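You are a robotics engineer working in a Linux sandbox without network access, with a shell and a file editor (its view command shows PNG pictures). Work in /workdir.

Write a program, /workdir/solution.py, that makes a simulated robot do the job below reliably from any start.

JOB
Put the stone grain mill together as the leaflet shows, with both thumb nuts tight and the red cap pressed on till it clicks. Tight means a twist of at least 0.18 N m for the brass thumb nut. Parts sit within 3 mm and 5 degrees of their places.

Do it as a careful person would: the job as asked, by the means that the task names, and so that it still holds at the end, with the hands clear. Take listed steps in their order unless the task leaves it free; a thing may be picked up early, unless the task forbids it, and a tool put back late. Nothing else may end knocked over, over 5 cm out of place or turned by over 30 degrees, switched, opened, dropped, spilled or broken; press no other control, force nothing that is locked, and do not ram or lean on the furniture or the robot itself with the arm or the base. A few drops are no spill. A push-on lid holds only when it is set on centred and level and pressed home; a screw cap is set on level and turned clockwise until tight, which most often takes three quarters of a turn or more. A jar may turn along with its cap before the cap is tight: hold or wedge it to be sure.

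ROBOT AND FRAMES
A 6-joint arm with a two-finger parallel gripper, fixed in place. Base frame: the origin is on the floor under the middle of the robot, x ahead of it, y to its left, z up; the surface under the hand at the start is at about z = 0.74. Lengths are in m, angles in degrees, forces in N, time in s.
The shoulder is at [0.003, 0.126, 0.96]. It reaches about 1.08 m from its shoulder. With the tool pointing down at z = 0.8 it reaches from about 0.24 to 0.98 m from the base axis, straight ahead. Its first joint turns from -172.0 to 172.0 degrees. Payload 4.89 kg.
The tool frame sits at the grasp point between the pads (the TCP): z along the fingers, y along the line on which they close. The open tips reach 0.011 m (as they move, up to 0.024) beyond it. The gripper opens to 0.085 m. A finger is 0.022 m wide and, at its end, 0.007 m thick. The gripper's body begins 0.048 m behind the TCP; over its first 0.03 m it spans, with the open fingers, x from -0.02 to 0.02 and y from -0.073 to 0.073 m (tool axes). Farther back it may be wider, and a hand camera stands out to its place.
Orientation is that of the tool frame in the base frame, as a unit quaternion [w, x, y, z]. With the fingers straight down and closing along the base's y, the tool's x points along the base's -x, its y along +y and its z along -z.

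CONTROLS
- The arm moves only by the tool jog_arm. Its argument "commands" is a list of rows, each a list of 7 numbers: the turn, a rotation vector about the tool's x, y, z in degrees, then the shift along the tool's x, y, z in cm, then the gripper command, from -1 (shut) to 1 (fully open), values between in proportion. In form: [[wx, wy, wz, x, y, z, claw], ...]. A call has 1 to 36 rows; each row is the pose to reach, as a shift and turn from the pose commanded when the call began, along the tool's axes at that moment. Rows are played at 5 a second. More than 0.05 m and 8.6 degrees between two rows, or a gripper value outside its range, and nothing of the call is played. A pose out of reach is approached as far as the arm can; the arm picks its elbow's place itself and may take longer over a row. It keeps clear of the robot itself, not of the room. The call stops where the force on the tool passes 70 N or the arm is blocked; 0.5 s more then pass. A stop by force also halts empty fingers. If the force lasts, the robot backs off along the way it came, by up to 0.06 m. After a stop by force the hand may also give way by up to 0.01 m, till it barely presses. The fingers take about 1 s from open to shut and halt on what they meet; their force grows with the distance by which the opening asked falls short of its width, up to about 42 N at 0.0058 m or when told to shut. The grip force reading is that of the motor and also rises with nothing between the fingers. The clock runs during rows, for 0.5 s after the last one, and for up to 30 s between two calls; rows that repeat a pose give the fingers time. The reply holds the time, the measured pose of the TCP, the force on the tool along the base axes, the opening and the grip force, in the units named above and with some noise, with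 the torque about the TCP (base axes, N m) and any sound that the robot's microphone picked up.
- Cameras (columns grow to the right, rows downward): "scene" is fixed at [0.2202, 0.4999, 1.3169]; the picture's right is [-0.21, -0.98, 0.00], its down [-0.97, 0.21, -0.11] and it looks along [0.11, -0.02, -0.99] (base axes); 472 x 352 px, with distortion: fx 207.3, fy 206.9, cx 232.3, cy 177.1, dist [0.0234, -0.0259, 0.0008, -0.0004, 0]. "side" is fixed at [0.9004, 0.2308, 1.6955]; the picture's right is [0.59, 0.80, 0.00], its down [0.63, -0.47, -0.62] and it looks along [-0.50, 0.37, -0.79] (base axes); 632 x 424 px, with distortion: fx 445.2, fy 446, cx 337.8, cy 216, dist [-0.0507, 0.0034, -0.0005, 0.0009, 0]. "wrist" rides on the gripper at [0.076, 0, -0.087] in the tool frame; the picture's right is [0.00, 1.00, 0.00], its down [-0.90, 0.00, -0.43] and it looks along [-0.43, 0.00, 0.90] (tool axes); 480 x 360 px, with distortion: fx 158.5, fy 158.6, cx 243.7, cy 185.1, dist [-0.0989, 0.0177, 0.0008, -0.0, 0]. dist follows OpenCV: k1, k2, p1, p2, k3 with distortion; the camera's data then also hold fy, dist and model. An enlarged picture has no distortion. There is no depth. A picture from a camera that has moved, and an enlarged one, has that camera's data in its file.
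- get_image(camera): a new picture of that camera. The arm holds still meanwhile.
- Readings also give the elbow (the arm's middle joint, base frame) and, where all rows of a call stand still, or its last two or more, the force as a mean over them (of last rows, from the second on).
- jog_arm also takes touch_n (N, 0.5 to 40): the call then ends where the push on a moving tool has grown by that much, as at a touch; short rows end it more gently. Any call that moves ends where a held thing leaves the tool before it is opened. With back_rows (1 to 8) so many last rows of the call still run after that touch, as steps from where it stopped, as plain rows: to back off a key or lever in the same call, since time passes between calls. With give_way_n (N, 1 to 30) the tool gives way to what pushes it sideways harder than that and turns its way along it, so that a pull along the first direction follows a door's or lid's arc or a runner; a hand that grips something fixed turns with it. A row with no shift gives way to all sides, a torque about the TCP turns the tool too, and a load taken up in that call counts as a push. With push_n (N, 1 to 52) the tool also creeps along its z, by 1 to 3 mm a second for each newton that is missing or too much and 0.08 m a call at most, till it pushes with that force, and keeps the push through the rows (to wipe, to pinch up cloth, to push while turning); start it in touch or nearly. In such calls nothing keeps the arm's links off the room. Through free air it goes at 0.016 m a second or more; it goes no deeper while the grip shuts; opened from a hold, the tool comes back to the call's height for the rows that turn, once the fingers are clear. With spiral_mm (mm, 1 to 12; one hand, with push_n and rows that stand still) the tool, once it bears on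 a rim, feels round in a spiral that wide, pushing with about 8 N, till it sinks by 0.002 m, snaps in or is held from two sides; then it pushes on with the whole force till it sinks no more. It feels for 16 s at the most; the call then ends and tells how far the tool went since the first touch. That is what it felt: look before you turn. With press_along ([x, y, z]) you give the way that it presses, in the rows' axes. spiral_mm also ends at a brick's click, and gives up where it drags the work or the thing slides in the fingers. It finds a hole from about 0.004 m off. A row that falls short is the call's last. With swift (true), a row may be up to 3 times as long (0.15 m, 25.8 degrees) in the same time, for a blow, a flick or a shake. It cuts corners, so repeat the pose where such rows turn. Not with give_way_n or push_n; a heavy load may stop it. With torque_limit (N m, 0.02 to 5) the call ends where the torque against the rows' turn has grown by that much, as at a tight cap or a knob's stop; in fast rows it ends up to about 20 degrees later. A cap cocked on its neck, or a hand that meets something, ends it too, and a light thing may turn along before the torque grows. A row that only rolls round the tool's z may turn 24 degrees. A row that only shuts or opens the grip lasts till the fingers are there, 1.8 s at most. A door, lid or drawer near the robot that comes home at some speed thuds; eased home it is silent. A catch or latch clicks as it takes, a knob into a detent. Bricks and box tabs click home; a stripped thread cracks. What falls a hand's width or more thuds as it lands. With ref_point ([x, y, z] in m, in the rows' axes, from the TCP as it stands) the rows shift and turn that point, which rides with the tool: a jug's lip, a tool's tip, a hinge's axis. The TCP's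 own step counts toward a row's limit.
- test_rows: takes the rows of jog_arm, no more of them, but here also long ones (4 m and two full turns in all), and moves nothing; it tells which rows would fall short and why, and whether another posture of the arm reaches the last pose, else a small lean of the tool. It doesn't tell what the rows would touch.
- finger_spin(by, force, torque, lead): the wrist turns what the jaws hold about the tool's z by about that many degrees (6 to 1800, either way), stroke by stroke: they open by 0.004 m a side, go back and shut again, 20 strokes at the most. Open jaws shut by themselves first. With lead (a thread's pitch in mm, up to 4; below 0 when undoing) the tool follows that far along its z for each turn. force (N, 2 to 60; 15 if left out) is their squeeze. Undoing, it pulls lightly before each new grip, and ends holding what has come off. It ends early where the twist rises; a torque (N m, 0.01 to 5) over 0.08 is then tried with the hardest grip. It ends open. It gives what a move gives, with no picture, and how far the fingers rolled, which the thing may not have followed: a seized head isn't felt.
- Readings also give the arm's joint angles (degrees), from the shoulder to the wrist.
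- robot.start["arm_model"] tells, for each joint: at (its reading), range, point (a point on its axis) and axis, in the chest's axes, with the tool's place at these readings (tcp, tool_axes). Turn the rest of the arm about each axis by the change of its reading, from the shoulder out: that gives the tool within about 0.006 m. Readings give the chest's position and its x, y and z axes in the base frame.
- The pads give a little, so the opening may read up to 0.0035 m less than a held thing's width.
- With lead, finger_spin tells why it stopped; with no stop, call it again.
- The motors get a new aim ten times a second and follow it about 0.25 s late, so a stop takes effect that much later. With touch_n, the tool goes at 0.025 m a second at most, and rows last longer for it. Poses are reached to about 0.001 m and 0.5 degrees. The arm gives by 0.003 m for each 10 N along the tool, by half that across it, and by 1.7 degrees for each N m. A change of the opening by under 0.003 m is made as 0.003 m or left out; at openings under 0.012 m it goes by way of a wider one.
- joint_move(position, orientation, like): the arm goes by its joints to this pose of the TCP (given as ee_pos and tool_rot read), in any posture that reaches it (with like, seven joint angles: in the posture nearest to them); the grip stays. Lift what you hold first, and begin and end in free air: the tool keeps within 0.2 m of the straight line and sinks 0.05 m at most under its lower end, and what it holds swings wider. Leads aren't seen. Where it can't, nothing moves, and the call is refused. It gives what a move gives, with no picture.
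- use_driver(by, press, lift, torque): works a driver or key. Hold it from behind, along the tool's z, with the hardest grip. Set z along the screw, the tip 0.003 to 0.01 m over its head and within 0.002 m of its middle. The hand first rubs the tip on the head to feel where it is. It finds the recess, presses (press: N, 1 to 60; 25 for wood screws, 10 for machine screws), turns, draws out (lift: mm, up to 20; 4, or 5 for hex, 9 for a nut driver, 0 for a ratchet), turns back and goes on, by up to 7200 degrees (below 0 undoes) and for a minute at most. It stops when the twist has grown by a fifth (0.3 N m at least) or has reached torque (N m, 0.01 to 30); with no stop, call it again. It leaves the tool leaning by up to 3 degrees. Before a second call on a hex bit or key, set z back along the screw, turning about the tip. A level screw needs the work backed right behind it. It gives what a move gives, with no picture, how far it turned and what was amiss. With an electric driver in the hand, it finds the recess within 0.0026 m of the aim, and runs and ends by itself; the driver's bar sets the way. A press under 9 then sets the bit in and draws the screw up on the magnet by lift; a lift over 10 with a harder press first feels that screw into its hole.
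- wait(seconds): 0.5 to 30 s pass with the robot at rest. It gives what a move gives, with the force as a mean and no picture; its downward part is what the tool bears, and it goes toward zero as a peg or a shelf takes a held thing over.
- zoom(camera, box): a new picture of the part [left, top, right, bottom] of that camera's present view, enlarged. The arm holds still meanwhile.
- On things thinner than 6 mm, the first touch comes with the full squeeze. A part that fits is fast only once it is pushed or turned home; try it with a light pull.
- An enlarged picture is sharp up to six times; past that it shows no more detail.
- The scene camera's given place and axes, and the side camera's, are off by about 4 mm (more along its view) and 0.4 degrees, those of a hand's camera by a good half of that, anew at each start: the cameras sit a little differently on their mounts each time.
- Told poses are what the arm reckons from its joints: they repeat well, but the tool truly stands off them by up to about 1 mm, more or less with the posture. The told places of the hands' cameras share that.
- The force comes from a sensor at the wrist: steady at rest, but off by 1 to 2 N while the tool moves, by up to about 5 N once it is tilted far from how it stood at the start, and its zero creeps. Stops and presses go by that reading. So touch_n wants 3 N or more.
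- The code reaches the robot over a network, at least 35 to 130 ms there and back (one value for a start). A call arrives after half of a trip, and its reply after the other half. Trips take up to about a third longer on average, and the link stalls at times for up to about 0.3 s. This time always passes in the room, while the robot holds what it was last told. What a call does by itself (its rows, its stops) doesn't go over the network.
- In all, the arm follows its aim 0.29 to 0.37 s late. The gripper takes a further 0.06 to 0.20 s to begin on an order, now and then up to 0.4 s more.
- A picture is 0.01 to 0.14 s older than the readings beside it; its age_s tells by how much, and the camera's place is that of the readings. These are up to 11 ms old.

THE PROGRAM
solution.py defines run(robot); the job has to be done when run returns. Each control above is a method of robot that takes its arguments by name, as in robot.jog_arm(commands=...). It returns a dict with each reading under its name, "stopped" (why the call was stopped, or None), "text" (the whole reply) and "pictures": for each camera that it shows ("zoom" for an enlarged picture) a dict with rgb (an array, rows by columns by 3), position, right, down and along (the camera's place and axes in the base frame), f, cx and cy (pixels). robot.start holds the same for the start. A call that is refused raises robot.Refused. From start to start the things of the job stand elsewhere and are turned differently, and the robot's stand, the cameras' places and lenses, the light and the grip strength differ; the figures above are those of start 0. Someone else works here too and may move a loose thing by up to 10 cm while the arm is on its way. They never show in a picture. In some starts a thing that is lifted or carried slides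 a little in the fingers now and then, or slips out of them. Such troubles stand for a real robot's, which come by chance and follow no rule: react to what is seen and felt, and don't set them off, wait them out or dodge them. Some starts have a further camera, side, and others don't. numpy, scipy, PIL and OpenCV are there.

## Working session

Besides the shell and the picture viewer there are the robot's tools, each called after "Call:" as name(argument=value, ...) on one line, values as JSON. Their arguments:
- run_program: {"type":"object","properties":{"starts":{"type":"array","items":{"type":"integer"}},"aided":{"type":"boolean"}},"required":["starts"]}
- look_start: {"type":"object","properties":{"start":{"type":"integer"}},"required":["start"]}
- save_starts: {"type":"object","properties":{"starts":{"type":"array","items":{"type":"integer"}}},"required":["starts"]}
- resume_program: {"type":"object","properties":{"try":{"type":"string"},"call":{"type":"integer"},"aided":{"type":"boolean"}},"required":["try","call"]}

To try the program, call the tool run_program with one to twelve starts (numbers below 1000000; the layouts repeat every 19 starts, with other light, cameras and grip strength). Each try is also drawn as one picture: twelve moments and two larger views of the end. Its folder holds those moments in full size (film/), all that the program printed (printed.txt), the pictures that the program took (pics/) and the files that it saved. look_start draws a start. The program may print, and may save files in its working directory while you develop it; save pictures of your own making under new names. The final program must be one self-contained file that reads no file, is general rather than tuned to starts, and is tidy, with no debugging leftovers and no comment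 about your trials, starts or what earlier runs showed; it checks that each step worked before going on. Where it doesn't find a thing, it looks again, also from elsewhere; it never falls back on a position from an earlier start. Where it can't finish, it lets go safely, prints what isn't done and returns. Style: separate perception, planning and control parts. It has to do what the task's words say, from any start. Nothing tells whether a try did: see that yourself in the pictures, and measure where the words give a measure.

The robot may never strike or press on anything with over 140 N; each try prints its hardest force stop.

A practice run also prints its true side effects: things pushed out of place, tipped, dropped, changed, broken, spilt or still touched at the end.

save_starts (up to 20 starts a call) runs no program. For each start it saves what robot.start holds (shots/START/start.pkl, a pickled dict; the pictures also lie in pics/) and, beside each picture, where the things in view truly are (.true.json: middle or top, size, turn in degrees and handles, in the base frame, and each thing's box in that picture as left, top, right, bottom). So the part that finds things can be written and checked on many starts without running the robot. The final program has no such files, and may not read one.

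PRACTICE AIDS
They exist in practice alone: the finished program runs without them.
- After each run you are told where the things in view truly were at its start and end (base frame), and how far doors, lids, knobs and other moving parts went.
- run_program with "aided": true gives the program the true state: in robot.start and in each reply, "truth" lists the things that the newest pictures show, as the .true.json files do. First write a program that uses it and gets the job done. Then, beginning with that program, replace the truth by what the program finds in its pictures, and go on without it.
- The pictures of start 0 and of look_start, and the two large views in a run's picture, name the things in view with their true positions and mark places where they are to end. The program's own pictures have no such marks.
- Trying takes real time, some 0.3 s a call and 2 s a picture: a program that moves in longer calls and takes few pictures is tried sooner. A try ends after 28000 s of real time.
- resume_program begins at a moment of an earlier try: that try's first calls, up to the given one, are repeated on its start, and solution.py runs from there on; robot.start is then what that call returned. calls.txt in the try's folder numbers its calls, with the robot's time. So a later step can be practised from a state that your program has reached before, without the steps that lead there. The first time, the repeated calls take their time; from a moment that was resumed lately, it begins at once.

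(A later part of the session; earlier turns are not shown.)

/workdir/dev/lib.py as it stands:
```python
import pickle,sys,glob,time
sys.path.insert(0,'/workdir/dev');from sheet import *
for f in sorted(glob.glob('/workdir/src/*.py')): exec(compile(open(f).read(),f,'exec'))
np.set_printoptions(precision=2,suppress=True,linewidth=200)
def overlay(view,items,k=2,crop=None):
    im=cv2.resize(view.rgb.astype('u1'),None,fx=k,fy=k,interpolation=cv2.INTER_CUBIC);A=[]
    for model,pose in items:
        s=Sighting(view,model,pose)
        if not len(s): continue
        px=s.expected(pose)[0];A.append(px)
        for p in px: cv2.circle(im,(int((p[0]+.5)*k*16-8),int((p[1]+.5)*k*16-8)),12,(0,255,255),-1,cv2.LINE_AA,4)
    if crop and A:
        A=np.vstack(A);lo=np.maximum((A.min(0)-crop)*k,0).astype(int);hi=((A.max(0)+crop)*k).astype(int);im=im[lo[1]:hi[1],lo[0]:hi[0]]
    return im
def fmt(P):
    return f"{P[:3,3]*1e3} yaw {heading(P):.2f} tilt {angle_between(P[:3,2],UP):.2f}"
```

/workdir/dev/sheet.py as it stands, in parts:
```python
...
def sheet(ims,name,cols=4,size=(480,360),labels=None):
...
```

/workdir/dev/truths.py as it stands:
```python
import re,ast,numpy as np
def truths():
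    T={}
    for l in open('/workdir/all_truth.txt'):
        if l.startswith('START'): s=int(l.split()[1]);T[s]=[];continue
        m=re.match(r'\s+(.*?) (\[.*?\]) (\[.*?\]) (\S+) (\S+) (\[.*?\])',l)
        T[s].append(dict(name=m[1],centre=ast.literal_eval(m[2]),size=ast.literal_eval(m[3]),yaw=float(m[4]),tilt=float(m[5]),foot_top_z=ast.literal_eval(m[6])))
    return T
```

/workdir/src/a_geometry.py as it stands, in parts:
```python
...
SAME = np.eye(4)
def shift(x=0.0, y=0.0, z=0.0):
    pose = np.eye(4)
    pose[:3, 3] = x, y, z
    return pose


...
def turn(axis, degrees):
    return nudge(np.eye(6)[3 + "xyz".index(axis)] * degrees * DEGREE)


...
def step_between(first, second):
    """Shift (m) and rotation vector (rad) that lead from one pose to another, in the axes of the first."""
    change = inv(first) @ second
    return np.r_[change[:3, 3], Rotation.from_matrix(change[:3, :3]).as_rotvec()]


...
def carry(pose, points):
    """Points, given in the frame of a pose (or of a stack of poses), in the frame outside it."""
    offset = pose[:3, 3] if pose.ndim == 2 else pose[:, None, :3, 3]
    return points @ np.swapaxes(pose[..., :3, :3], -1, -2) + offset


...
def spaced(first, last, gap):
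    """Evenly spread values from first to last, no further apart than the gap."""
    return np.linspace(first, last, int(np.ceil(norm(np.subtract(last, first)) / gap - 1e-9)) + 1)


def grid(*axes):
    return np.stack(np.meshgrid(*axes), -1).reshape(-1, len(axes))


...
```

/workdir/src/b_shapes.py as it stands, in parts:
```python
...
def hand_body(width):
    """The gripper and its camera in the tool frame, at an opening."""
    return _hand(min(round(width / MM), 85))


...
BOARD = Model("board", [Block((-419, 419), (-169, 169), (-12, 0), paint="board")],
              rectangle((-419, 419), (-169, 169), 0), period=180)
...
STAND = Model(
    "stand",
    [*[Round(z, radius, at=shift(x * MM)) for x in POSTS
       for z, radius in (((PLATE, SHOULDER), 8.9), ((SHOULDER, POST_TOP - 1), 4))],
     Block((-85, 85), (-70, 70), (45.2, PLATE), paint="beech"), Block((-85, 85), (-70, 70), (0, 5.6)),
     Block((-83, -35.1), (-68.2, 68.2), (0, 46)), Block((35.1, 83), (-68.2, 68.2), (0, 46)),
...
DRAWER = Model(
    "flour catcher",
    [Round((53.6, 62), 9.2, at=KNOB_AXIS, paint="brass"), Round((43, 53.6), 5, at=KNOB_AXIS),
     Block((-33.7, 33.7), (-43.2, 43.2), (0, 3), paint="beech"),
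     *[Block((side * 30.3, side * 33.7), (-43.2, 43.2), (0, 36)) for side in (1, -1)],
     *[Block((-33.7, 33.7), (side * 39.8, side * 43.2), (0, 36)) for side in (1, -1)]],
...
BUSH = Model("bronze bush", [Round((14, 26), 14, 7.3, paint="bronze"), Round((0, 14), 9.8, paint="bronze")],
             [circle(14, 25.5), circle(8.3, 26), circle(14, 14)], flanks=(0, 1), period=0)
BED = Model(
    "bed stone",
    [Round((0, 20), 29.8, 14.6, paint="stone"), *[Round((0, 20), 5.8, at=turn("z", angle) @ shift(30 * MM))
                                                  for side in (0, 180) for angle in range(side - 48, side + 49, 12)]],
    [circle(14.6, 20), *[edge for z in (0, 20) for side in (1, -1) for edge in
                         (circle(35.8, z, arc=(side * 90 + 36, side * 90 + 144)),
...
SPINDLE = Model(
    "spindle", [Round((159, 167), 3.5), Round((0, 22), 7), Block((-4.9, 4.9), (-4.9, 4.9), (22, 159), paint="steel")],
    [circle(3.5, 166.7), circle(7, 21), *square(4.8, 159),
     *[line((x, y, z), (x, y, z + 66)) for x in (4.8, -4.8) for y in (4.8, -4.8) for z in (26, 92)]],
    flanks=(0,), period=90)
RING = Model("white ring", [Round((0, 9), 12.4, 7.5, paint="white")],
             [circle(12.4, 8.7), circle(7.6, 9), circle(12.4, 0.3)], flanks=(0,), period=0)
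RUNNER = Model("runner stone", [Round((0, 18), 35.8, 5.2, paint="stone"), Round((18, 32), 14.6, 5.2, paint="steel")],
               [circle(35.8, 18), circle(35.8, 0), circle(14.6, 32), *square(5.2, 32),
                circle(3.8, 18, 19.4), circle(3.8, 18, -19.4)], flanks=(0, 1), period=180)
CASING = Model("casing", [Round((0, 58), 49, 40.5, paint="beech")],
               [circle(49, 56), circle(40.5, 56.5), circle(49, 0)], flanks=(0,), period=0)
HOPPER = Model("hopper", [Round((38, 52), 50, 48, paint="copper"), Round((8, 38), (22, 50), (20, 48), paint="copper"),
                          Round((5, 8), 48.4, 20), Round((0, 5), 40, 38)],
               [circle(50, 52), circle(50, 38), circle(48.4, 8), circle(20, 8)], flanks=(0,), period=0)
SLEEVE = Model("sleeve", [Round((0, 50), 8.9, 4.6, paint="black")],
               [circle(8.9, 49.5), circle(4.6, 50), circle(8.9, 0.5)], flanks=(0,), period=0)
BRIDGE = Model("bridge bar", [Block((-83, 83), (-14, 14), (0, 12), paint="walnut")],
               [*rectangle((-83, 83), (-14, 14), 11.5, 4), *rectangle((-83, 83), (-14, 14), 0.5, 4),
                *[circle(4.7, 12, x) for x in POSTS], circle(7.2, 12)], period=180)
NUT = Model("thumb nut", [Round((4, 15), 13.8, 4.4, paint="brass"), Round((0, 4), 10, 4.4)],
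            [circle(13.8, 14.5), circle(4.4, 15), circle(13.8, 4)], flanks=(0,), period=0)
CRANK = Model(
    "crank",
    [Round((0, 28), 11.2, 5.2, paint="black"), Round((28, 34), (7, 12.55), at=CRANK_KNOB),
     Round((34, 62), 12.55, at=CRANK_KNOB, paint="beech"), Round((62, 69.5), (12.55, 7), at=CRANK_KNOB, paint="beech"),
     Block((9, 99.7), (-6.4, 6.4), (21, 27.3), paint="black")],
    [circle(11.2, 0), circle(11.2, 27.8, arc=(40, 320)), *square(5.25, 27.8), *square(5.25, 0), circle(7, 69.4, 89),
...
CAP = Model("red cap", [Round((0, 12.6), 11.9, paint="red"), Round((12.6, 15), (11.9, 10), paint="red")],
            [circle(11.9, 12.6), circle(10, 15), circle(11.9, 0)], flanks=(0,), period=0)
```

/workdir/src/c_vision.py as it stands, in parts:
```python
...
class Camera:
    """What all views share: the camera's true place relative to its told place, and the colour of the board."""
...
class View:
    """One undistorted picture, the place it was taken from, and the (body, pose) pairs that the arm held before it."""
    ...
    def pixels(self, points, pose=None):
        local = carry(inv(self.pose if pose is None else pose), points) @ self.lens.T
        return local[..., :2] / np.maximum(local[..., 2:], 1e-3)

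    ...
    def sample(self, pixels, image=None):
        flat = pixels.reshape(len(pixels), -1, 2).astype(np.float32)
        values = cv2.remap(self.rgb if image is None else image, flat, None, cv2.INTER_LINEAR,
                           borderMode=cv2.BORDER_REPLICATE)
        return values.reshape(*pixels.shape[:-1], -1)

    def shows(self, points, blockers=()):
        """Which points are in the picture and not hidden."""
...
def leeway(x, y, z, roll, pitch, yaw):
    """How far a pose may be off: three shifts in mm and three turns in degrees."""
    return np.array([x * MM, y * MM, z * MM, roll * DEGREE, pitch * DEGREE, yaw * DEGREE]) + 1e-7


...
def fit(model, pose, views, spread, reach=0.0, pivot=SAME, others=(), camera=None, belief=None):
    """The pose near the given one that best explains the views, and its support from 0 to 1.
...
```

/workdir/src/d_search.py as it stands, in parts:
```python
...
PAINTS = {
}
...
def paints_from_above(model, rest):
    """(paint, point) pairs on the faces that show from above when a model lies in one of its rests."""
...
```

Call:
run_program(starts=[28,31,32,33,34,35,36,37], aided=true)

```text
start 28: the program ran to its end; ended at 56 s after 31 calls; force stops 0; side effects: none; picture: runs/012_start28/film.png
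truly, at the start (base frame, m): beech mill stand middle [0.355, 0.72, 0.851], turned -94.0 degrees; bronze bush middle [0.368, 0.587, 0.765], turned -102.0 degrees; flat-sided bed stone middle [0.025, 0.655, 0.762], turned 0.0 degrees; steel spindle middle [0.042, 0.77, 0.84], turned 0.0 degrees; white spacer ring middle [0.024, 0.552, 0.756], turned 80.0 degrees; round runner stone middle [0.14, 0.655, 0.768], turned 0.0 degrees; beech casing middle [0.57, 0.745, 0.781], turned 0.0 degrees; copper hopper middle [0.759, 0.748, 0.778], turned -115.0 degrees; dark bridge bar middle [0.58, 0.503, 0.758], turned 179.0 degrees; black crank middle [0.144, 0.77, 0.789], turned 0.0 degrees; flour catcher middle [0.235, 0.507, 0.77], turned -121.0 degrees; black sleeve middle [0.475, 0.773, 0.777], turned -44.0 degrees; black sleeve middle [0.424, 0.59, 0.777], turned -68.0 degrees; brass thumb nut middle [0.727, 0.585, 0.759], turned -151.0 degrees; brass thumb nut middle [0.409, 0.505, 0.759], turned -168.0 degrees; red spindle cap middle [0.611, 0.623, 0.759], turned -174.0 degrees
truly, at the end (base frame, m): beech mill stand middle [0.355, 0.72, 0.851], turned -94.0 degrees; bronze bush middle [0.368, 0.587, 0.765], turned -102.0 degrees; flat-sided bed stone middle [0.025, 0.655, 0.762], turned 0.0 degrees; steel spindle middle [0.042, 0.77, 0.84], turned 0.0 degrees; white spacer ring middle [0.024, 0.552, 0.756], turned 80.0 degrees; round runner stone middle [0.14, 0.655, 0.768], turned 0.0 degrees; beech casing middle [0.57, 0.745, 0.781], turned 0.0 degrees; copper hopper middle [0.759, 0.748, 0.778], turned -115.0 degrees; dark bridge bar middle [0.58, 0.503, 0.758], turned 179.0 degrees; black crank middle [0.144, 0.77, 0.789], turned 0.0 degrees; flour catcher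 middle [0.235, 0.507, 0.77], turned -121.0 degrees; black sleeve middle [0.475, 0.773, 0.777], turned -44.0 degrees; black sleeve middle [0.424, 0.59, 0.777], turned -68.0 degrees; brass thumb nut middle [0.727, 0.585, 0.759], turned -151.0 degrees; brass thumb nut middle [0.409, 0.505, 0.759], turned -168.0 degrees; red spindle cap middle [0.611, 0.623, 0.759], turned -174.0 degrees
[0.3775269  0.64728794 0.75876586] 0.10732888121938193 [0.651353205687846, 0.5836084968681825, 0.454445264518267]

start 31: the program ran to its end; ended at 62 s after 31 calls; force stops 0; side effects: none; picture: runs/012_start31/film.png
truly, at the start (base frame, m): beech mill stand middle [0.267, 0.788, 0.851], turned -4.0 degrees; bronze bush middle [0.378, 0.648, 0.765], turned 164.0 degrees; flat-sided bed stone middle [-0.025, 0.655, 0.762], turned 0.0 degrees; steel spindle middle [-0.008, 0.77, 0.84], turned 0.0 degrees; white spacer ring middle [-0.009, 0.536, 0.756], turned -106.0 degrees; round runner stone middle [0.09, 0.655, 0.768], turned 0.0 degrees; beech casing middle [0.532, 0.726, 0.781], turned 111.0 degrees; copper hopper middle [0.692, 0.715, 0.778], turned 148.0 degrees; dark bridge bar middle [0.509, 0.56, 0.758], turned -65.0 degrees; black crank middle [0.169, 0.62, 0.764], turned -94.0 degrees; flour catcher middle [0.266, 0.559, 0.77], turned -176.0 degrees; black sleeve middle [0.38, 0.496, 0.777], turned 137.0 degrees; black sleeve middle [0.349, 0.596, 0.777], turned 77.0 degrees; brass thumb nut middle [0.636, 0.524, 0.759], turned 49.0 degrees; brass thumb nut middle [0.686, 0.557, 0.759], turned -1.0 degrees; red spindle cap middle [0.317, 0.653, 0.759], turned 145.0 degrees
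truly, at the end (base frame, m): beech mill stand middle [0.267, 0.788, 0.851], turned -4.0 degrees; bronze bush middle [0.378, 0.648, 0.765], turned 164.0 degrees; flat-sided bed stone middle [-0.025, 0.655, 0.762], turned 0.0 degrees; steel spindle middle [-0.008, 0.77, 0.84], turned 0.0 degrees; white spacer ring middle [-0.009, 0.536, 0.756], turned -106.0 degrees; round runner stone middle [0.09, 0.655, 0.768], turned 0.0 degrees; beech casing middle [0.532, 0.726, 0.781], turned 111.0 degrees; copper hopper middle [0.692, 0.715, 0.778], turned 148.0 degrees; dark bridge bar middle [0.509, 0.56, 0.758], turned -65.0 degrees; black crank middle [0.169, 0.62, 0.764], turned -94.0 degrees; flour catcher middle [0.266, 0.559, 0.77], turned -176.0 degrees; black sleeve middle [0.38, 0.496, 0.777], turned 137.0 degrees; black sleeve middle [0.349, 0.596, 0.777], turned 77.0 degrees; brass thumb nut middle [0.636, 0.524, 0.759], turned 49.0 degrees; brass thumb nut middle [0.686, 0.557, 0.759], turned -1.0 degrees; red spindle cap middle [0.317, 0.653, 0.759], turned 145.0 degrees
[0.32879932 0.64707111 0.75186516] 0.4325769699360045 [0.6806839549317473, 0.5220808955731662, 0.43004709719312206]

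start 32: the program ran to its end; ended at 57 s after 31 calls; force stops 0; side effects: none; picture: runs/012_start32/film.png
truly, at the start (base frame, m): beech mill stand middle [0.332, 0.534, 0.851], turned -178.0 degrees; bronze bush middle [0.266, 0.425, 0.765], turned -85.0 degrees; flat-sided bed stone middle [-0.021, 0.366, 0.762], turned -155.0 degrees; steel spindle middle [-0.008, 0.62, 0.84], turned 0.0 degrees; white spacer ring middle [0.049, 0.366, 0.756], turned -89.0 degrees; round runner stone middle [0.09, 0.505, 0.768], turned 0.0 degrees; beech casing middle [0.671, 0.587, 0.781], turned 93.0 degrees; copper hopper middle [0.678, 0.378, 0.778], turned 81.0 degrees; dark bridge bar middle [0.59, 0.485, 0.758], turned 0.0 degrees; black crank middle [0.144, 0.666, 0.758], turned -9.0 degrees; flour catcher middle [0.158, 0.341, 0.77], turned -101.0 degrees; black sleeve middle [0.525, 0.572, 0.777], turned -106.0 degrees; black sleeve middle [0.277, 0.353, 0.777], turned -64.0 degrees; brass thumb nut middle [0.357, 0.411, 0.759], turned 81.0 degrees; brass thumb nut middle [0.566, 0.396, 0.759], turned -179.0 degrees; red spindle cap middle [0.501, 0.405, 0.759], turned -176.0 degrees
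truly, at the end (base frame, m): beech mill stand middle [0.332, 0.534, 0.851], turned -178.0 degrees; bronze bush middle [0.266, 0.425, 0.765], turned -85.0 degrees; flat-sided bed stone middle [-0.021, 0.366, 0.762], turned -155.0 degrees; steel spindle middle [-0.008, 0.62, 0.84], turned 0.0 degrees; white spacer ring middle [0.049, 0.366, 0.756], turned -89.0 degrees; round runner stone middle [0.09, 0.505, 0.768], turned 0.0 degrees; beech casing middle [0.671, 0.587, 0.781], turned 93.0 degrees; copper hopper middle [0.678, 0.378, 0.778], turned 81.0 degrees; dark bridge bar middle [0.59, 0.485, 0.758], turned 0.0 degrees; black crank middle [0.144, 0.666, 0.758], turned -9.0 degrees; flour catcher middle [0.158, 0.341, 0.77], turned -101.0 degrees; black sleeve middle [0.525, 0.572, 0.777], turned -106.0 degrees; black sleeve middle [0.277, 0.353, 0.777], turned -64.0 degrees; brass thumb nut middle [0.357, 0.411, 0.759], turned 81.0 degrees; brass thumb nut middle [0.566, 0.396, 0.759], turned -179.0 degrees; red spindle cap middle [0.501, 0.405, 0.759], turned -176.0 degrees
[0.33106742 0.50113987 0.75200026] -0.1367613377936517 [0.670559367917199, 0.4704258331917212, 0.4035813434397282]

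start 33: the program ran to its end; ended at 57 s after 31 calls; force stops 0; side effects: none; picture: runs/012_start33/film.png
truly, at the start (base frame, m): beech mill stand middle [0.272, 0.708, 0.851], turned 13.0 degrees; bronze bush middle [0.337, 0.474, 0.765], turned -60.0 degrees; flat-sided bed stone middle [-0.025, 0.605, 0.762], turned 0.0 degrees; steel spindle middle [-0.008, 0.72, 0.84], turned 0.0 degrees; white spacer ring middle [0.055, 0.483, 0.756], turned -23.0 degrees; round runner stone middle [0.09, 0.605, 0.768], turned 0.0 degrees; beech casing middle [0.52, 0.695, 0.781], turned 0.0 degrees; copper hopper middle [0.714, 0.72, 0.778], turned 14.0 degrees; dark bridge bar middle [0.626, 0.597, 0.758], turned -14.0 degrees; black crank middle [0.094, 0.72, 0.789], turned 0.0 degrees; flour catcher middle [0.267, 0.544, 0.77], turned -93.0 degrees; black sleeve middle [0.184, 0.46, 0.777], turned -151.0 degrees; black sleeve middle [0.443, 0.564, 0.777], turned -103.0 degrees; brass thumb nut middle [0.602, 0.67, 0.759], turned 28.0 degrees; brass thumb nut middle [0.697, 0.507, 0.759], turned 10.0 degrees; red spindle cap middle [0.431, 0.46, 0.759], turned 110.0 degrees
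truly, at the end (base frame, m): beech mill stand middle [0.272, 0.708, 0.851], turned 13.0 degrees; bronze bush middle [0.337, 0.474, 0.765], turned -60.0 degrees; flat-sided bed stone middle [-0.025, 0.605, 0.762], turned 0.0 degrees; steel spindle middle [-0.008, 0.72, 0.84], turned 0.0 degrees; white spacer ring middle [0.055, 0.483, 0.756], turned -23.0 degrees; round runner stone middle [0.09, 0.605, 0.768], turned 0.0 degrees; beech casing middle [0.52, 0.695, 0.781], turned 0.0 degrees; copper hopper middle [0.714, 0.72, 0.778], turned 14.0 degrees; dark bridge bar middle [0.626, 0.597, 0.758], turned -14.0 degrees; black crank middle [0.094, 0.72, 0.789], turned 0.0 degrees; flour catcher middle [0.267, 0.544, 0.77], turned -93.0 degrees; black sleeve middle [0.184, 0.46, 0.777], turned -151.0 degrees; black sleeve middle [0.443, 0.564, 0.777], turned -103.0 degrees; brass thumb nut middle [0.602, 0.67, 0.759], turned 28.0 degrees; brass thumb nut middle [0.697, 0.507, 0.759], turned 10.0 degrees; red spindle cap middle [0.431, 0.46, 0.759], turned 110.0 degrees
[0.33440451 0.5977386  0.75023417] -0.16371304823597174 [0.677967499243603, 0.5835922931073356, 0.5663584821079104]

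start 34: the program ran to its end; ended at 55 s after 31 calls; force stops 0; side effects: none; picture: runs/012_start34/film.png
truly, at the start (base frame, m): beech mill stand middle [0.38, 0.62, 0.851], turned 0.0 degrees; bronze bush middle [0.254, 0.68, 0.765], turned -3.0 degrees; flat-sided bed stone middle [0.025, 0.555, 0.762], turned 0.0 degrees; steel spindle middle [0.042, 0.67, 0.84], turned 0.0 degrees; white spacer ring middle [-0.017, 0.457, 0.756], turned -170.0 degrees; round runner stone middle [0.14, 0.555, 0.768], turned 0.0 degrees; beech casing middle [0.57, 0.645, 0.781], turned 0.0 degrees; copper hopper middle [0.737, 0.63, 0.778], turned 26.0 degrees; dark bridge bar middle [0.532, 0.5, 0.758], turned -178.0 degrees; black crank middle [0.159, 0.676, 0.787], turned -93.0 degrees; flour catcher middle [0.23, 0.397, 0.77], turned -24.0 degrees; black sleeve middle [0.384, 0.517, 0.777], turned 54.0 degrees; black sleeve middle [0.406, 0.419, 0.777], turned 93.0 degrees; brass thumb nut middle [0.534, 0.387, 0.759], turned 135.0 degrees; brass thumb nut middle [0.723, 0.413, 0.759], turned -95.0 degrees; red spindle cap middle [0.35, 0.396, 0.759], turned -143.0 degrees
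truly, at the end (base frame, m): beech mill stand middle [0.38, 0.62, 0.851], turned 0.0 degrees; bronze bush middle [0.254, 0.68, 0.765], turned -3.0 degrees; flat-sided bed stone middle [0.025, 0.555, 0.762], turned 0.0 degrees; steel spindle middle [0.042, 0.67, 0.84], turned 0.0 degrees; white spacer ring middle [-0.017, 0.457, 0.756], turned -170.0 degrees; round runner stone middle [0.14, 0.555, 0.768], turned 0.0 degrees; beech casing middle [0.57, 0.645, 0.781], turned 0.0 degrees; copper hopper middle [0.737, 0.63, 0.778], turned 26.0 degrees; dark bridge bar middle [0.532, 0.5, 0.758], turned -178.0 degrees; black crank middle [0.159, 0.676, 0.787], turned -93.0 degrees; flour catcher middle [0.23, 0.397, 0.77], turned -24.0 degrees; black sleeve middle [0.384, 0.517, 0.777], turned 54.0 degrees; black sleeve middle [0.406, 0.419, 0.777], turned 93.0 degrees; brass thumb nut middle [0.534, 0.387, 0.759], turned 135.0 degrees; brass thumb nut middle [0.723, 0.413, 0.759], turned -95.0 degrees; red spindle cap middle [0.35, 0.396, 0.759], turned -143.0 degrees
[0.38399506 0.54979293 0.7445037 ] 0.0115702663376255 [0.6970360833508036, 0.4793964682118778, 0.4164648344955083]

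start 35: the program ran to its end; ended at 55 s after 31 calls; force stops 0; side effects: none; picture: runs/012_start35/film.png
truly, at the start (base frame, m): beech mill stand middle [0.38, 0.62, 0.851], turned 0.0 degrees; bronze bush middle [0.235, 0.539, 0.765], turned 77.0 degrees; flat-sided bed stone middle [0.025, 0.555, 0.762], turned 0.0 degrees; steel spindle middle [0.042, 0.67, 0.84], turned 0.0 degrees; white spacer ring middle [0.13, 0.44, 0.756], turned 0.0 degrees; round runner stone middle [0.14, 0.555, 0.768], turned 0.0 degrees; beech casing middle [0.57, 0.645, 0.781], turned 0.0 degrees; copper hopper middle [0.715, 0.645, 0.778], turned 0.0 degrees; dark bridge bar middle [0.626, 0.56, 0.758], turned -175.0 degrees; black crank middle [0.144, 0.67, 0.789], turned 0.0 degrees; flour catcher middle [0.364, 0.446, 0.77], turned -112.0 degrees; black sleeve middle [0.516, 0.477, 0.777], turned -28.0 degrees; black sleeve middle [0.26, 0.498, 0.777], turned 100.0 degrees; brass thumb nut middle [0.674, 0.472, 0.759], turned 95.0 degrees; brass thumb nut middle [0.468, 0.513, 0.759], turned 131.0 degrees; red spindle cap middle [0.642, 0.404, 0.759], turned 25.0 degrees
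truly, at the end (base frame, m): beech mill stand middle [0.38, 0.62, 0.851], turned 0.0 degrees; bronze bush middle [0.235, 0.539, 0.765], turned 77.0 degrees; flat-sided bed stone middle [0.025, 0.555, 0.762], turned 0.0 degrees; steel spindle middle [0.042, 0.67, 0.84], turned 0.0 degrees; white spacer ring middle [0.13, 0.44, 0.756], turned 0.0 degrees; round runner stone middle [0.14, 0.555, 0.768], turned 0.0 degrees; beech casing middle [0.57, 0.645, 0.781], turned 0.0 degrees; copper hopper middle [0.715, 0.645, 0.778], turned 0.0 degrees; dark bridge bar middle [0.626, 0.56, 0.758], turned -175.0 degrees; black crank middle [0.144, 0.67, 0.789], turned 0.0 degrees; flour catcher middle [0.364, 0.446, 0.77], turned -112.0 degrees; black sleeve middle [0.516, 0.477, 0.777], turned -28.0 degrees; black sleeve middle [0.26, 0.498, 0.777], turned 100.0 degrees; brass thumb nut middle [0.674, 0.472, 0.759], turned 95.0 degrees; brass thumb nut middle [0.468, 0.513, 0.759], turned 131.0 degrees; red spindle cap middle [0.642, 0.404, 0.759], turned 25.0 degrees
[0.37509348 0.54633342 0.75423765] 0.254469812175586 [0.7568374842290918, 0.4997460720860049, 0.4582528300170485]

start 36: the program ran to its end; ended at 58 s after 31 calls; force stops 0; side effects: none; picture: runs/012_start36/film.png
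truly, at the start (base frame, m): beech mill stand middle [0.26, 0.634, 0.851], turned -179.0 degrees; bronze bush middle [0.341, 0.469, 0.765], turned 19.0 degrees; flat-sided bed stone middle [-0.025, 0.605, 0.762], turned 0.0 degrees; steel spindle middle [-0.008, 0.72, 0.84], turned 0.0 degrees; white spacer ring middle [0.022, 0.482, 0.756], turned -78.0 degrees; round runner stone middle [0.09, 0.605, 0.768], turned 0.0 degrees; beech casing middle [0.52, 0.695, 0.781], turned 0.0 degrees; copper hopper middle [0.685, 0.729, 0.778], turned 5.0 degrees; dark bridge bar middle [0.59, 0.585, 0.758], turned 0.0 degrees; black crank middle [0.094, 0.72, 0.789], turned 0.0 degrees; flour catcher middle [0.185, 0.495, 0.77], turned 0.0 degrees; black sleeve middle [0.462, 0.546, 0.777], turned -71.0 degrees; black sleeve middle [0.245, 0.483, 0.777], turned -122.0 degrees; brass thumb nut middle [0.494, 0.502, 0.759], turned 115.0 degrees; brass thumb nut middle [0.635, 0.456, 0.759], turned 57.0 degrees; red spindle cap middle [0.375, 0.692, 0.759], turned 87.0 degrees
truly, at the end (base frame, m): beech mill stand middle [0.26, 0.634, 0.851], turned -179.0 degrees; bronze bush middle [0.341, 0.469, 0.765], turned 19.0 degrees; flat-sided bed stone middle [-0.025, 0.605, 0.762], turned 0.0 degrees; steel spindle middle [-0.008, 0.72, 0.84], turned 0.0 degrees; white spacer ring middle [0.022, 0.482, 0.756], turned -78.0 degrees; round runner stone middle [0.09, 0.605, 0.768], turned 0.0 degrees; beech casing middle [0.52, 0.695, 0.781], turned 0.0 degrees; copper hopper middle [0.685, 0.729, 0.778], turned 5.0 degrees; dark bridge bar middle [0.59, 0.585, 0.758], turned 0.0 degrees; black crank middle [0.094, 0.72, 0.789], turned 0.0 degrees; flour catcher middle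 [0.185, 0.495, 0.77], turned 0.0 degrees; black sleeve middle [0.462, 0.546, 0.777], turned -71.0 degrees; black sleeve middle [0.245, 0.483, 0.777], turned -122.0 degrees; brass thumb nut middle [0.494, 0.502, 0.759], turned 115.0 degrees; brass thumb nut middle [0.635, 0.456, 0.759], turned 57.0 degrees; red spindle cap middle [0.375, 0.692, 0.759], turned 87.0 degrees
[0.33015789 0.59825903 0.75183803] -0.18382003219453277 [0.7363548290358721, 0.4964621476664343, 0.6091817958647638]

start 37: the program ran to its end; ended at 58 s after 31 calls; force stops 0; side effects: none; picture: runs/012_start37/film.png
truly, at the start (base frame, m): beech mill stand middle [0.403, 0.68, 0.851], turned 22.0 degrees; bronze bush middle [0.164, 0.525, 0.765], turned 140.0 degrees; flat-sided bed stone middle [0.025, 0.655, 0.762], turned 0.0 degrees; steel spindle middle [0.042, 0.77, 0.84], turned 0.0 degrees; white spacer ring middle [0.067, 0.558, 0.756], turned -167.0 degrees; round runner stone middle [0.14, 0.655, 0.768], turned 0.0 degrees; beech casing middle [0.57, 0.745, 0.781], turned 0.0 degrees; copper hopper middle [0.718, 0.76, 0.778], turned 18.0 degrees; dark bridge bar middle [0.64, 0.635, 0.758], turned 0.0 degrees; black crank middle [0.259, 0.731, 0.764], turned 132.0 degrees; flour catcher middle [0.301, 0.535, 0.77], turned 90.0 degrees; black sleeve middle [0.626, 0.671, 0.777], turned -82.0 degrees; black sleeve middle [0.637, 0.572, 0.777], turned -166.0 degrees; brass thumb nut middle [0.763, 0.588, 0.759], turned -104.0 degrees; brass thumb nut middle [0.754, 0.635, 0.759], turned 114.0 degrees; red spindle cap middle [0.432, 0.494, 0.759], turned 107.0 degrees
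truly, at the end (base frame, m): beech mill stand middle [0.403, 0.68, 0.851], turned 22.0 degrees; bronze bush middle [0.164, 0.525, 0.765], turned 140.0 degrees; flat-sided bed stone middle [0.025, 0.655, 0.762], turned 0.0 degrees; steel spindle middle [0.042, 0.77, 0.84], turned 0.0 degrees; white spacer ring middle [0.067, 0.558, 0.756], turned -167.0 degrees; round runner stone middle [0.14, 0.655, 0.768], turned 0.0 degrees; beech casing middle [0.57, 0.745, 0.781], turned 0.0 degrees; copper hopper middle [0.718, 0.76, 0.778], turned 18.0 degrees; dark bridge bar middle [0.64, 0.635, 0.758], turned 0.0 degrees; black crank middle [0.259, 0.731, 0.764], turned 132.0 degrees; flour catcher middle [0.301, 0.535, 0.77], turned 90.0 degrees; black sleeve middle [0.626, 0.671, 0.777], turned -82.0 degrees; black sleeve middle [0.637, 0.572, 0.777], turned -166.0 degrees; brass thumb nut middle [0.763, 0.588, 0.759], turned -104.0 degrees; brass thumb nut middle [0.754, 0.635, 0.759], turned 114.0 degrees; red spindle cap middle [0.432, 0.494, 0.759], turned 107.0 degrees
[0.37872625 0.64576419 0.75298676] 0.13514239330755706 [0.7223016443056998, 0.6198640622790076, 0.6756234397489392]
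```

```bash
cd /workdir; cat > dev/surveys.py <<'E'
exec(open('/workdir/dev/lib.py').read())
from truths import truths
TR=truths()
NAMES={'beech mill stand':STAND,'bronze bush':BUSH,'flat-sided bed stone':BED,'steel spindle':SPINDLE,'white spacer ring':RING,'round runner stone':RUNNER,'beech casing':CASING,'copper hopper':HOPPER,'dark bridge bar':BRIDGE,'black crank':CRANK,'flour catcher':DRAWER,'black sleeve':SLEEVE,'brass thumb nut':NUT,'red spindle cap':CAP}
FILES={int(f.split('start')[1].split('/')[0])%19:f for f in sorted(glob.glob('/workdir/runs/01[012]_start*/survey.pkl'))}
def load(s):
    S=pickle.load(open(FILES[s],'rb'));cam=Camera();V={}
    for t,p,T,w in S['P']: V.setdefault(t,[]).append(View(p,cam,[(hand_body(w),T)]))
    return S,cam,V
def true_pose(t):
    M=NAMES[t['name']];R=turn('z',t['yaw'])
    if t['tilt']>45: R=R@turn('x',t['tilt'])
    elif M is CRANK: R=R@turn('y',t['tilt'])
    return M,shift(*t['centre'])@R@shift(*-M.body.middle)
E
cat > dev/t_paint.py <<'E'
exec(open('/workdir/dev/surveys.py').read())
for k in 'board paper beech brass bronze stone steel white copper black walnut red'.split(): PAINTS[k]=((0,0,0),(1,1,1))
stats={};cal={}
for s in range(19):
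    S,cam,V=load(s);T=[true_pose(t) for t in TR[s]];st=[P for M,P in T if M is STAND][0]
    P,sup=fit(STAND,st,V['cal'],leeway(5,5,5,.1,.1,2),reach=.006,camera=cam)
    P,sup=fit(STAND,P,V['cal']+V['survey']+V['back'],leeway(5,5,5,.1,.1,2),camera=cam)
    B,sb=fit(BOARD,S['B'],V['survey']+V['back'],leeway(10,10,10,0,0,3),reach=.01)
    pts=carry(B,np.c_[grid(spaced(-.4,.4,.02),spaced(-.15,.15,.02)),np.zeros(41*16)])
    cols=[v.sample(v.pixels(pts[v.shows(pts)])[:,None])[:,0] for v in V['survey']+V['back']]
    cam.board_colour=np.median(np.vstack(cols),axis=0);cal[s]=(cam.correction,cam.board_colour,B,P)
    print(s,'stand err',(P[:3,3]-st[:3,3])*1e3,'sup %.2f'%sup,'cam',step_between(SAME,cam.correction)*[1e3,1e3,1e3,57,57,57],'board z %.1f'%(B[2,3]*1e3),cam.board_colour)
    for v in V['survey']+V['back']:
        tin=v.tints
        for M,Q in T+[(BOARD,B)]:
            if M is CRANK and Q[2,2]<.5: continue
            for paint,p in paints_from_above(M,0):
                X=carry(Q,p[None])
                if v.shows(X)[0]: stats.setdefault((paint,M.name),[]).append(v.sample(v.pixels(X)[:,None],tin)[0,0])
pickle.dump(cal,open('dev/cal_all.pkl','wb'))
for k,x in sorted(stats.items()):
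    x=np.array(x);q=np.percentile(x,[5,50,95],axis=0);print(k,len(x),'med',q[1],'lo',q[0],'hi',q[2])
E
time python3 dev/t_paint.py
```

```text
0 stand err [-0.87  0.2  -0.28] sup 0.72 cam [ 1.74  0.27  0.52 -0.24  0.01  0.28] board z 752.3 [170.22 143.85 107.84]Traceback (most recent call last):
  File "/workdir/dev/t_paint.py", line 10, in <module>
    cols=[v.sample(v.pixels(pts[v.shows(pts)])[:,None])[:,0] for v in V['survey']+V['back']]
          ~~~~~~~~^^^^^^^^^^^^^^^^^^^^^^^^^^^^^^^^^^^^^
  File "/workdir/src/c_vision.py", line 61, in sample
    flat = pixels.reshape(len(pixels), -1, 2).astype(np.float32)
           ~~~~~~~~~~~~~~^^^^^^^^^^^^^^^^^^^^
ValueError: cannot reshape array of size 0 into shape (0,newaxis,2)

real	0m2.385s
user	0m2.444s
sys	0m0.125s
```

```bash
cd /workdir; sed -i "s/cols=\[v.sample(v.pixels(pts\[v.shows(pts)\])\[:,None\])\[:,0\] for/cols=[v.sample(v.pixels(pts)[:,None])[v.shows(pts),0] for/" dev/t_paint.py; time python3 dev/t_paint.py;  python3 - <<'E'
exec(open('/workdir/dev/surveys.py').read())
S,cam,V=load(1);sheet([v.rgb.astype('u1') for v in V['survey']+V['back']],'m1.png',cols=4,size=(400,300))
E
```

```text
0 stand err [-0.87  0.2  -0.28] sup 0.72 cam [ 1.74  0.27  0.52 -0.24  0.01  0.28] board z 752.3 [170.22 143.85 107.84]
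1 stand err [ 1.23 -0.52 -0.35] sup nan cam [-0.73  0.31 -1.94  0.18 -0.15 -0.09] board z 747.2 [nan nan nan]
2 stand err [1.18 1.71 2.63] sup nan cam [ 0.23  0.4  -2.17  0.09  0.44  0.02] board z 747.0 [nan nan nan]
3 stand err [-0.45  0.68 -0.04] sup 0.69 cam [-0.02  0.49  1.39 -0.09  0.21 -0.26] board z 752.2 [155.48 127.54  96.38]
4 stand err [ 1.29 -0.52 -0.03] sup 0.73 cam [-2.45  0.87 -0.19  0.13  0.01  0.04] board z 752.1 [166.12 137.88 102.36]
5 stand err [-0.26 -0.65 -0.07] sup 0.70 cam [-1.67  1.86  5.38  0.1  -0.06  0.13] board z 752.6 [160.58 139.54 106.7 ]
6 stand err [-0.29 -0.89 -0.91] sup 0.67 cam [ 0.7   1.4   0.18 -0.21  0.1  -0.05] board z 751.8 [191.33 165.06 125.92]
7 stand err [ 1.09 -0.11 -0.72] sup nan cam [ 1.66 -2.77 -2.48  0.03 -0.01  0.1 ] board z 749.6 [nan nan nan]
8 stand err [-0.26 -0.42 -0.43] sup 0.71 cam [-1.69  0.27  4.51 -0.03  0.02  0.36] board z 751.5 [166.25 135.38  99.25]
9 stand err [0.16 0.29 0.3 ] sup 0.72 cam [-0.58 -2.1   4.55 -0.34 -0.04  0.07] board z 752.7 [170.26 144.95 111.88]
10 stand err [ 0.12  0.62 -0.47] sup 0.70 cam [-0.22 -0.55  1.34 -0.38  0.05  0.11] board z 752.2 [160.12 137.81 103.03]
11 stand err [-0.6  -0.15 -0.87] sup 0.72 cam [-1.57 -1.02  2.56  0.06  0.23  0.04] board z 751.1 [158.69 128.4   99.08]
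12 stand err [-1.16  0.27 -0.78] sup 0.69 cam [ 3.26  0.42  1.48  0.09 -0.11  0.35] board z 751.9 [176.77 148.23 115.36]
13 stand err [-0.01  0.37 -0.88] sup 0.69 cam [ 1.45 -3.28  1.12 -0.02 -0.03 -0.05] board z 751.4 [156.28 124.74  92.54]
14 stand err [-0.76 -3.16 -1.61] sup 0.69 cam [ 0.77 -0.31 -0.58 -0.1   0.17  0.05] board z 751.9 [144.31 122.53  89.5 ]
15 stand err [-0.79  0.31 -0.78] sup nan cam [ 1.49 -0.88 -5.51  0.11  0.23  0.03] board z 744.5 [nan nan nan]
16 stand err [ 0.6  -0.07 -0.38] sup 0.69 cam [ 0.04  2.02  3.37 -0.17 -0.33  0.15] board z 752.1 [162.07 129.56  97.16]
17 stand err [ 0.77 -0.71 -0.66] sup 0.72 cam [-0.83  0.33  0.59 -0.03  0.02 -0.15] board z 751.4 [169.17 141.09 107.24]
18 stand err [ 0.82  0.42 -0.11] sup 0.71 cam [ 0.83  1.42  3.05 -0.03  0.08  0.16] board z 752.3 [168.66 144.55 109.23]
('beech', 'casing') 1178 med [-0.19  0.11  0.13] lo [-0.46  0.04  0.05] hi [0.01 0.18 0.21]
('beech', 'crank') 656 med [-0.18  0.12  0.18] lo [-0.51  0.05  0.08] hi [0.03 0.22 0.28]
('beech', 'flour catcher') 1243 med [-0.44  0.16  0.14] lo [-0.88  0.1   0.02] hi [-0.16  0.24  0.25]
('beech', 'stand') 1266 med [-0.16  0.11  0.15] lo [-0.82  0.03  0.04] hi [0.09 0.21 0.29]
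('black', 'crank') 1143 med [-0.87 -0.05 -0.19] lo [-1.12 -0.12 -0.25] hi [-0.51  0.07  0.04]
('black', 'sleeve') 2089 med [-0.89 -0.07 -0.16] lo [-1.22 -0.12 -0.25] hi [-0.35  0.01 -0.05]
('board', 'board') 1228 med [-0.05 -0.02 -0.02] lo [-1.02 -0.08 -0.09] hi [0.24 0.26 0.22]
('brass', 'flour catcher') 1129 med [-0.48  0.14  0.46] lo [-0.8   0.02  0.1 ] hi [-0.05  0.27  0.64]
('brass', 'thumb nut') 2114 med [-0.37  0.11  0.51] lo [-0.84 -0.04  0.22] hi [0.2  0.22 0.63]
('bronze', 'bronze bush') 2556 med [-0.49  0.2   0.32] lo [-1.43  0.09  0.07] hi [-0.05  0.32  0.44]
('copper', 'hopper') 1570 med [-0.88  0.48  0.1 ] lo [-1.23  0.1  -0.03] hi [-0.38  0.68  0.27]
('red', 'red cap') 2332 med [-0.57  0.7  -0.08] lo [-0.89  0.31 -0.17] hi [-0.25  0.9  -0.  ]
('steel', 'runner stone') 1160 med [ 0.04 -0.11 -0.22] lo [-0.32 -0.17 -0.29] hi [ 0.44 -0.06 -0.17]
('steel', 'spindle') 68 med [-0.23 -0.04 -0.11] lo [-0.48 -0.09 -0.19] hi [ 0.01  0.03 -0.04]
('stone', 'bed stone') 933 med [ 0.02 -0.09 -0.17] lo [-0.22 -0.12 -0.19] hi [ 0.2  -0.06 -0.14]
('stone', 'runner stone') 1174 med [-0.07 -0.09 -0.18] lo [-0.39 -0.12 -0.21] hi [ 0.15 -0.05 -0.13]
('walnut', 'bridge bar') 1031 med [-0.75  0.2   0.01] lo [-1.09  0.04 -0.08] hi [-0.51  0.28  0.23]
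('white', 'white ring') 751 med [ 0.28 -0.11 -0.17] lo [ 0.14 -0.14 -0.19] hi [ 0.41 -0.07 -0.13]
numpy/_core/fromnumeric.py:3860: RuntimeWarning: Mean of empty slice.
  return _methods._mean(a, axis=axis, dtype=dtype,
numpy/_core/_methods.py:136: RuntimeWarning: invalid value encountered in divide
  ret = um.true_divide(

real	0m26.980s
user	0m26.944s
sys	0m0.177s
```

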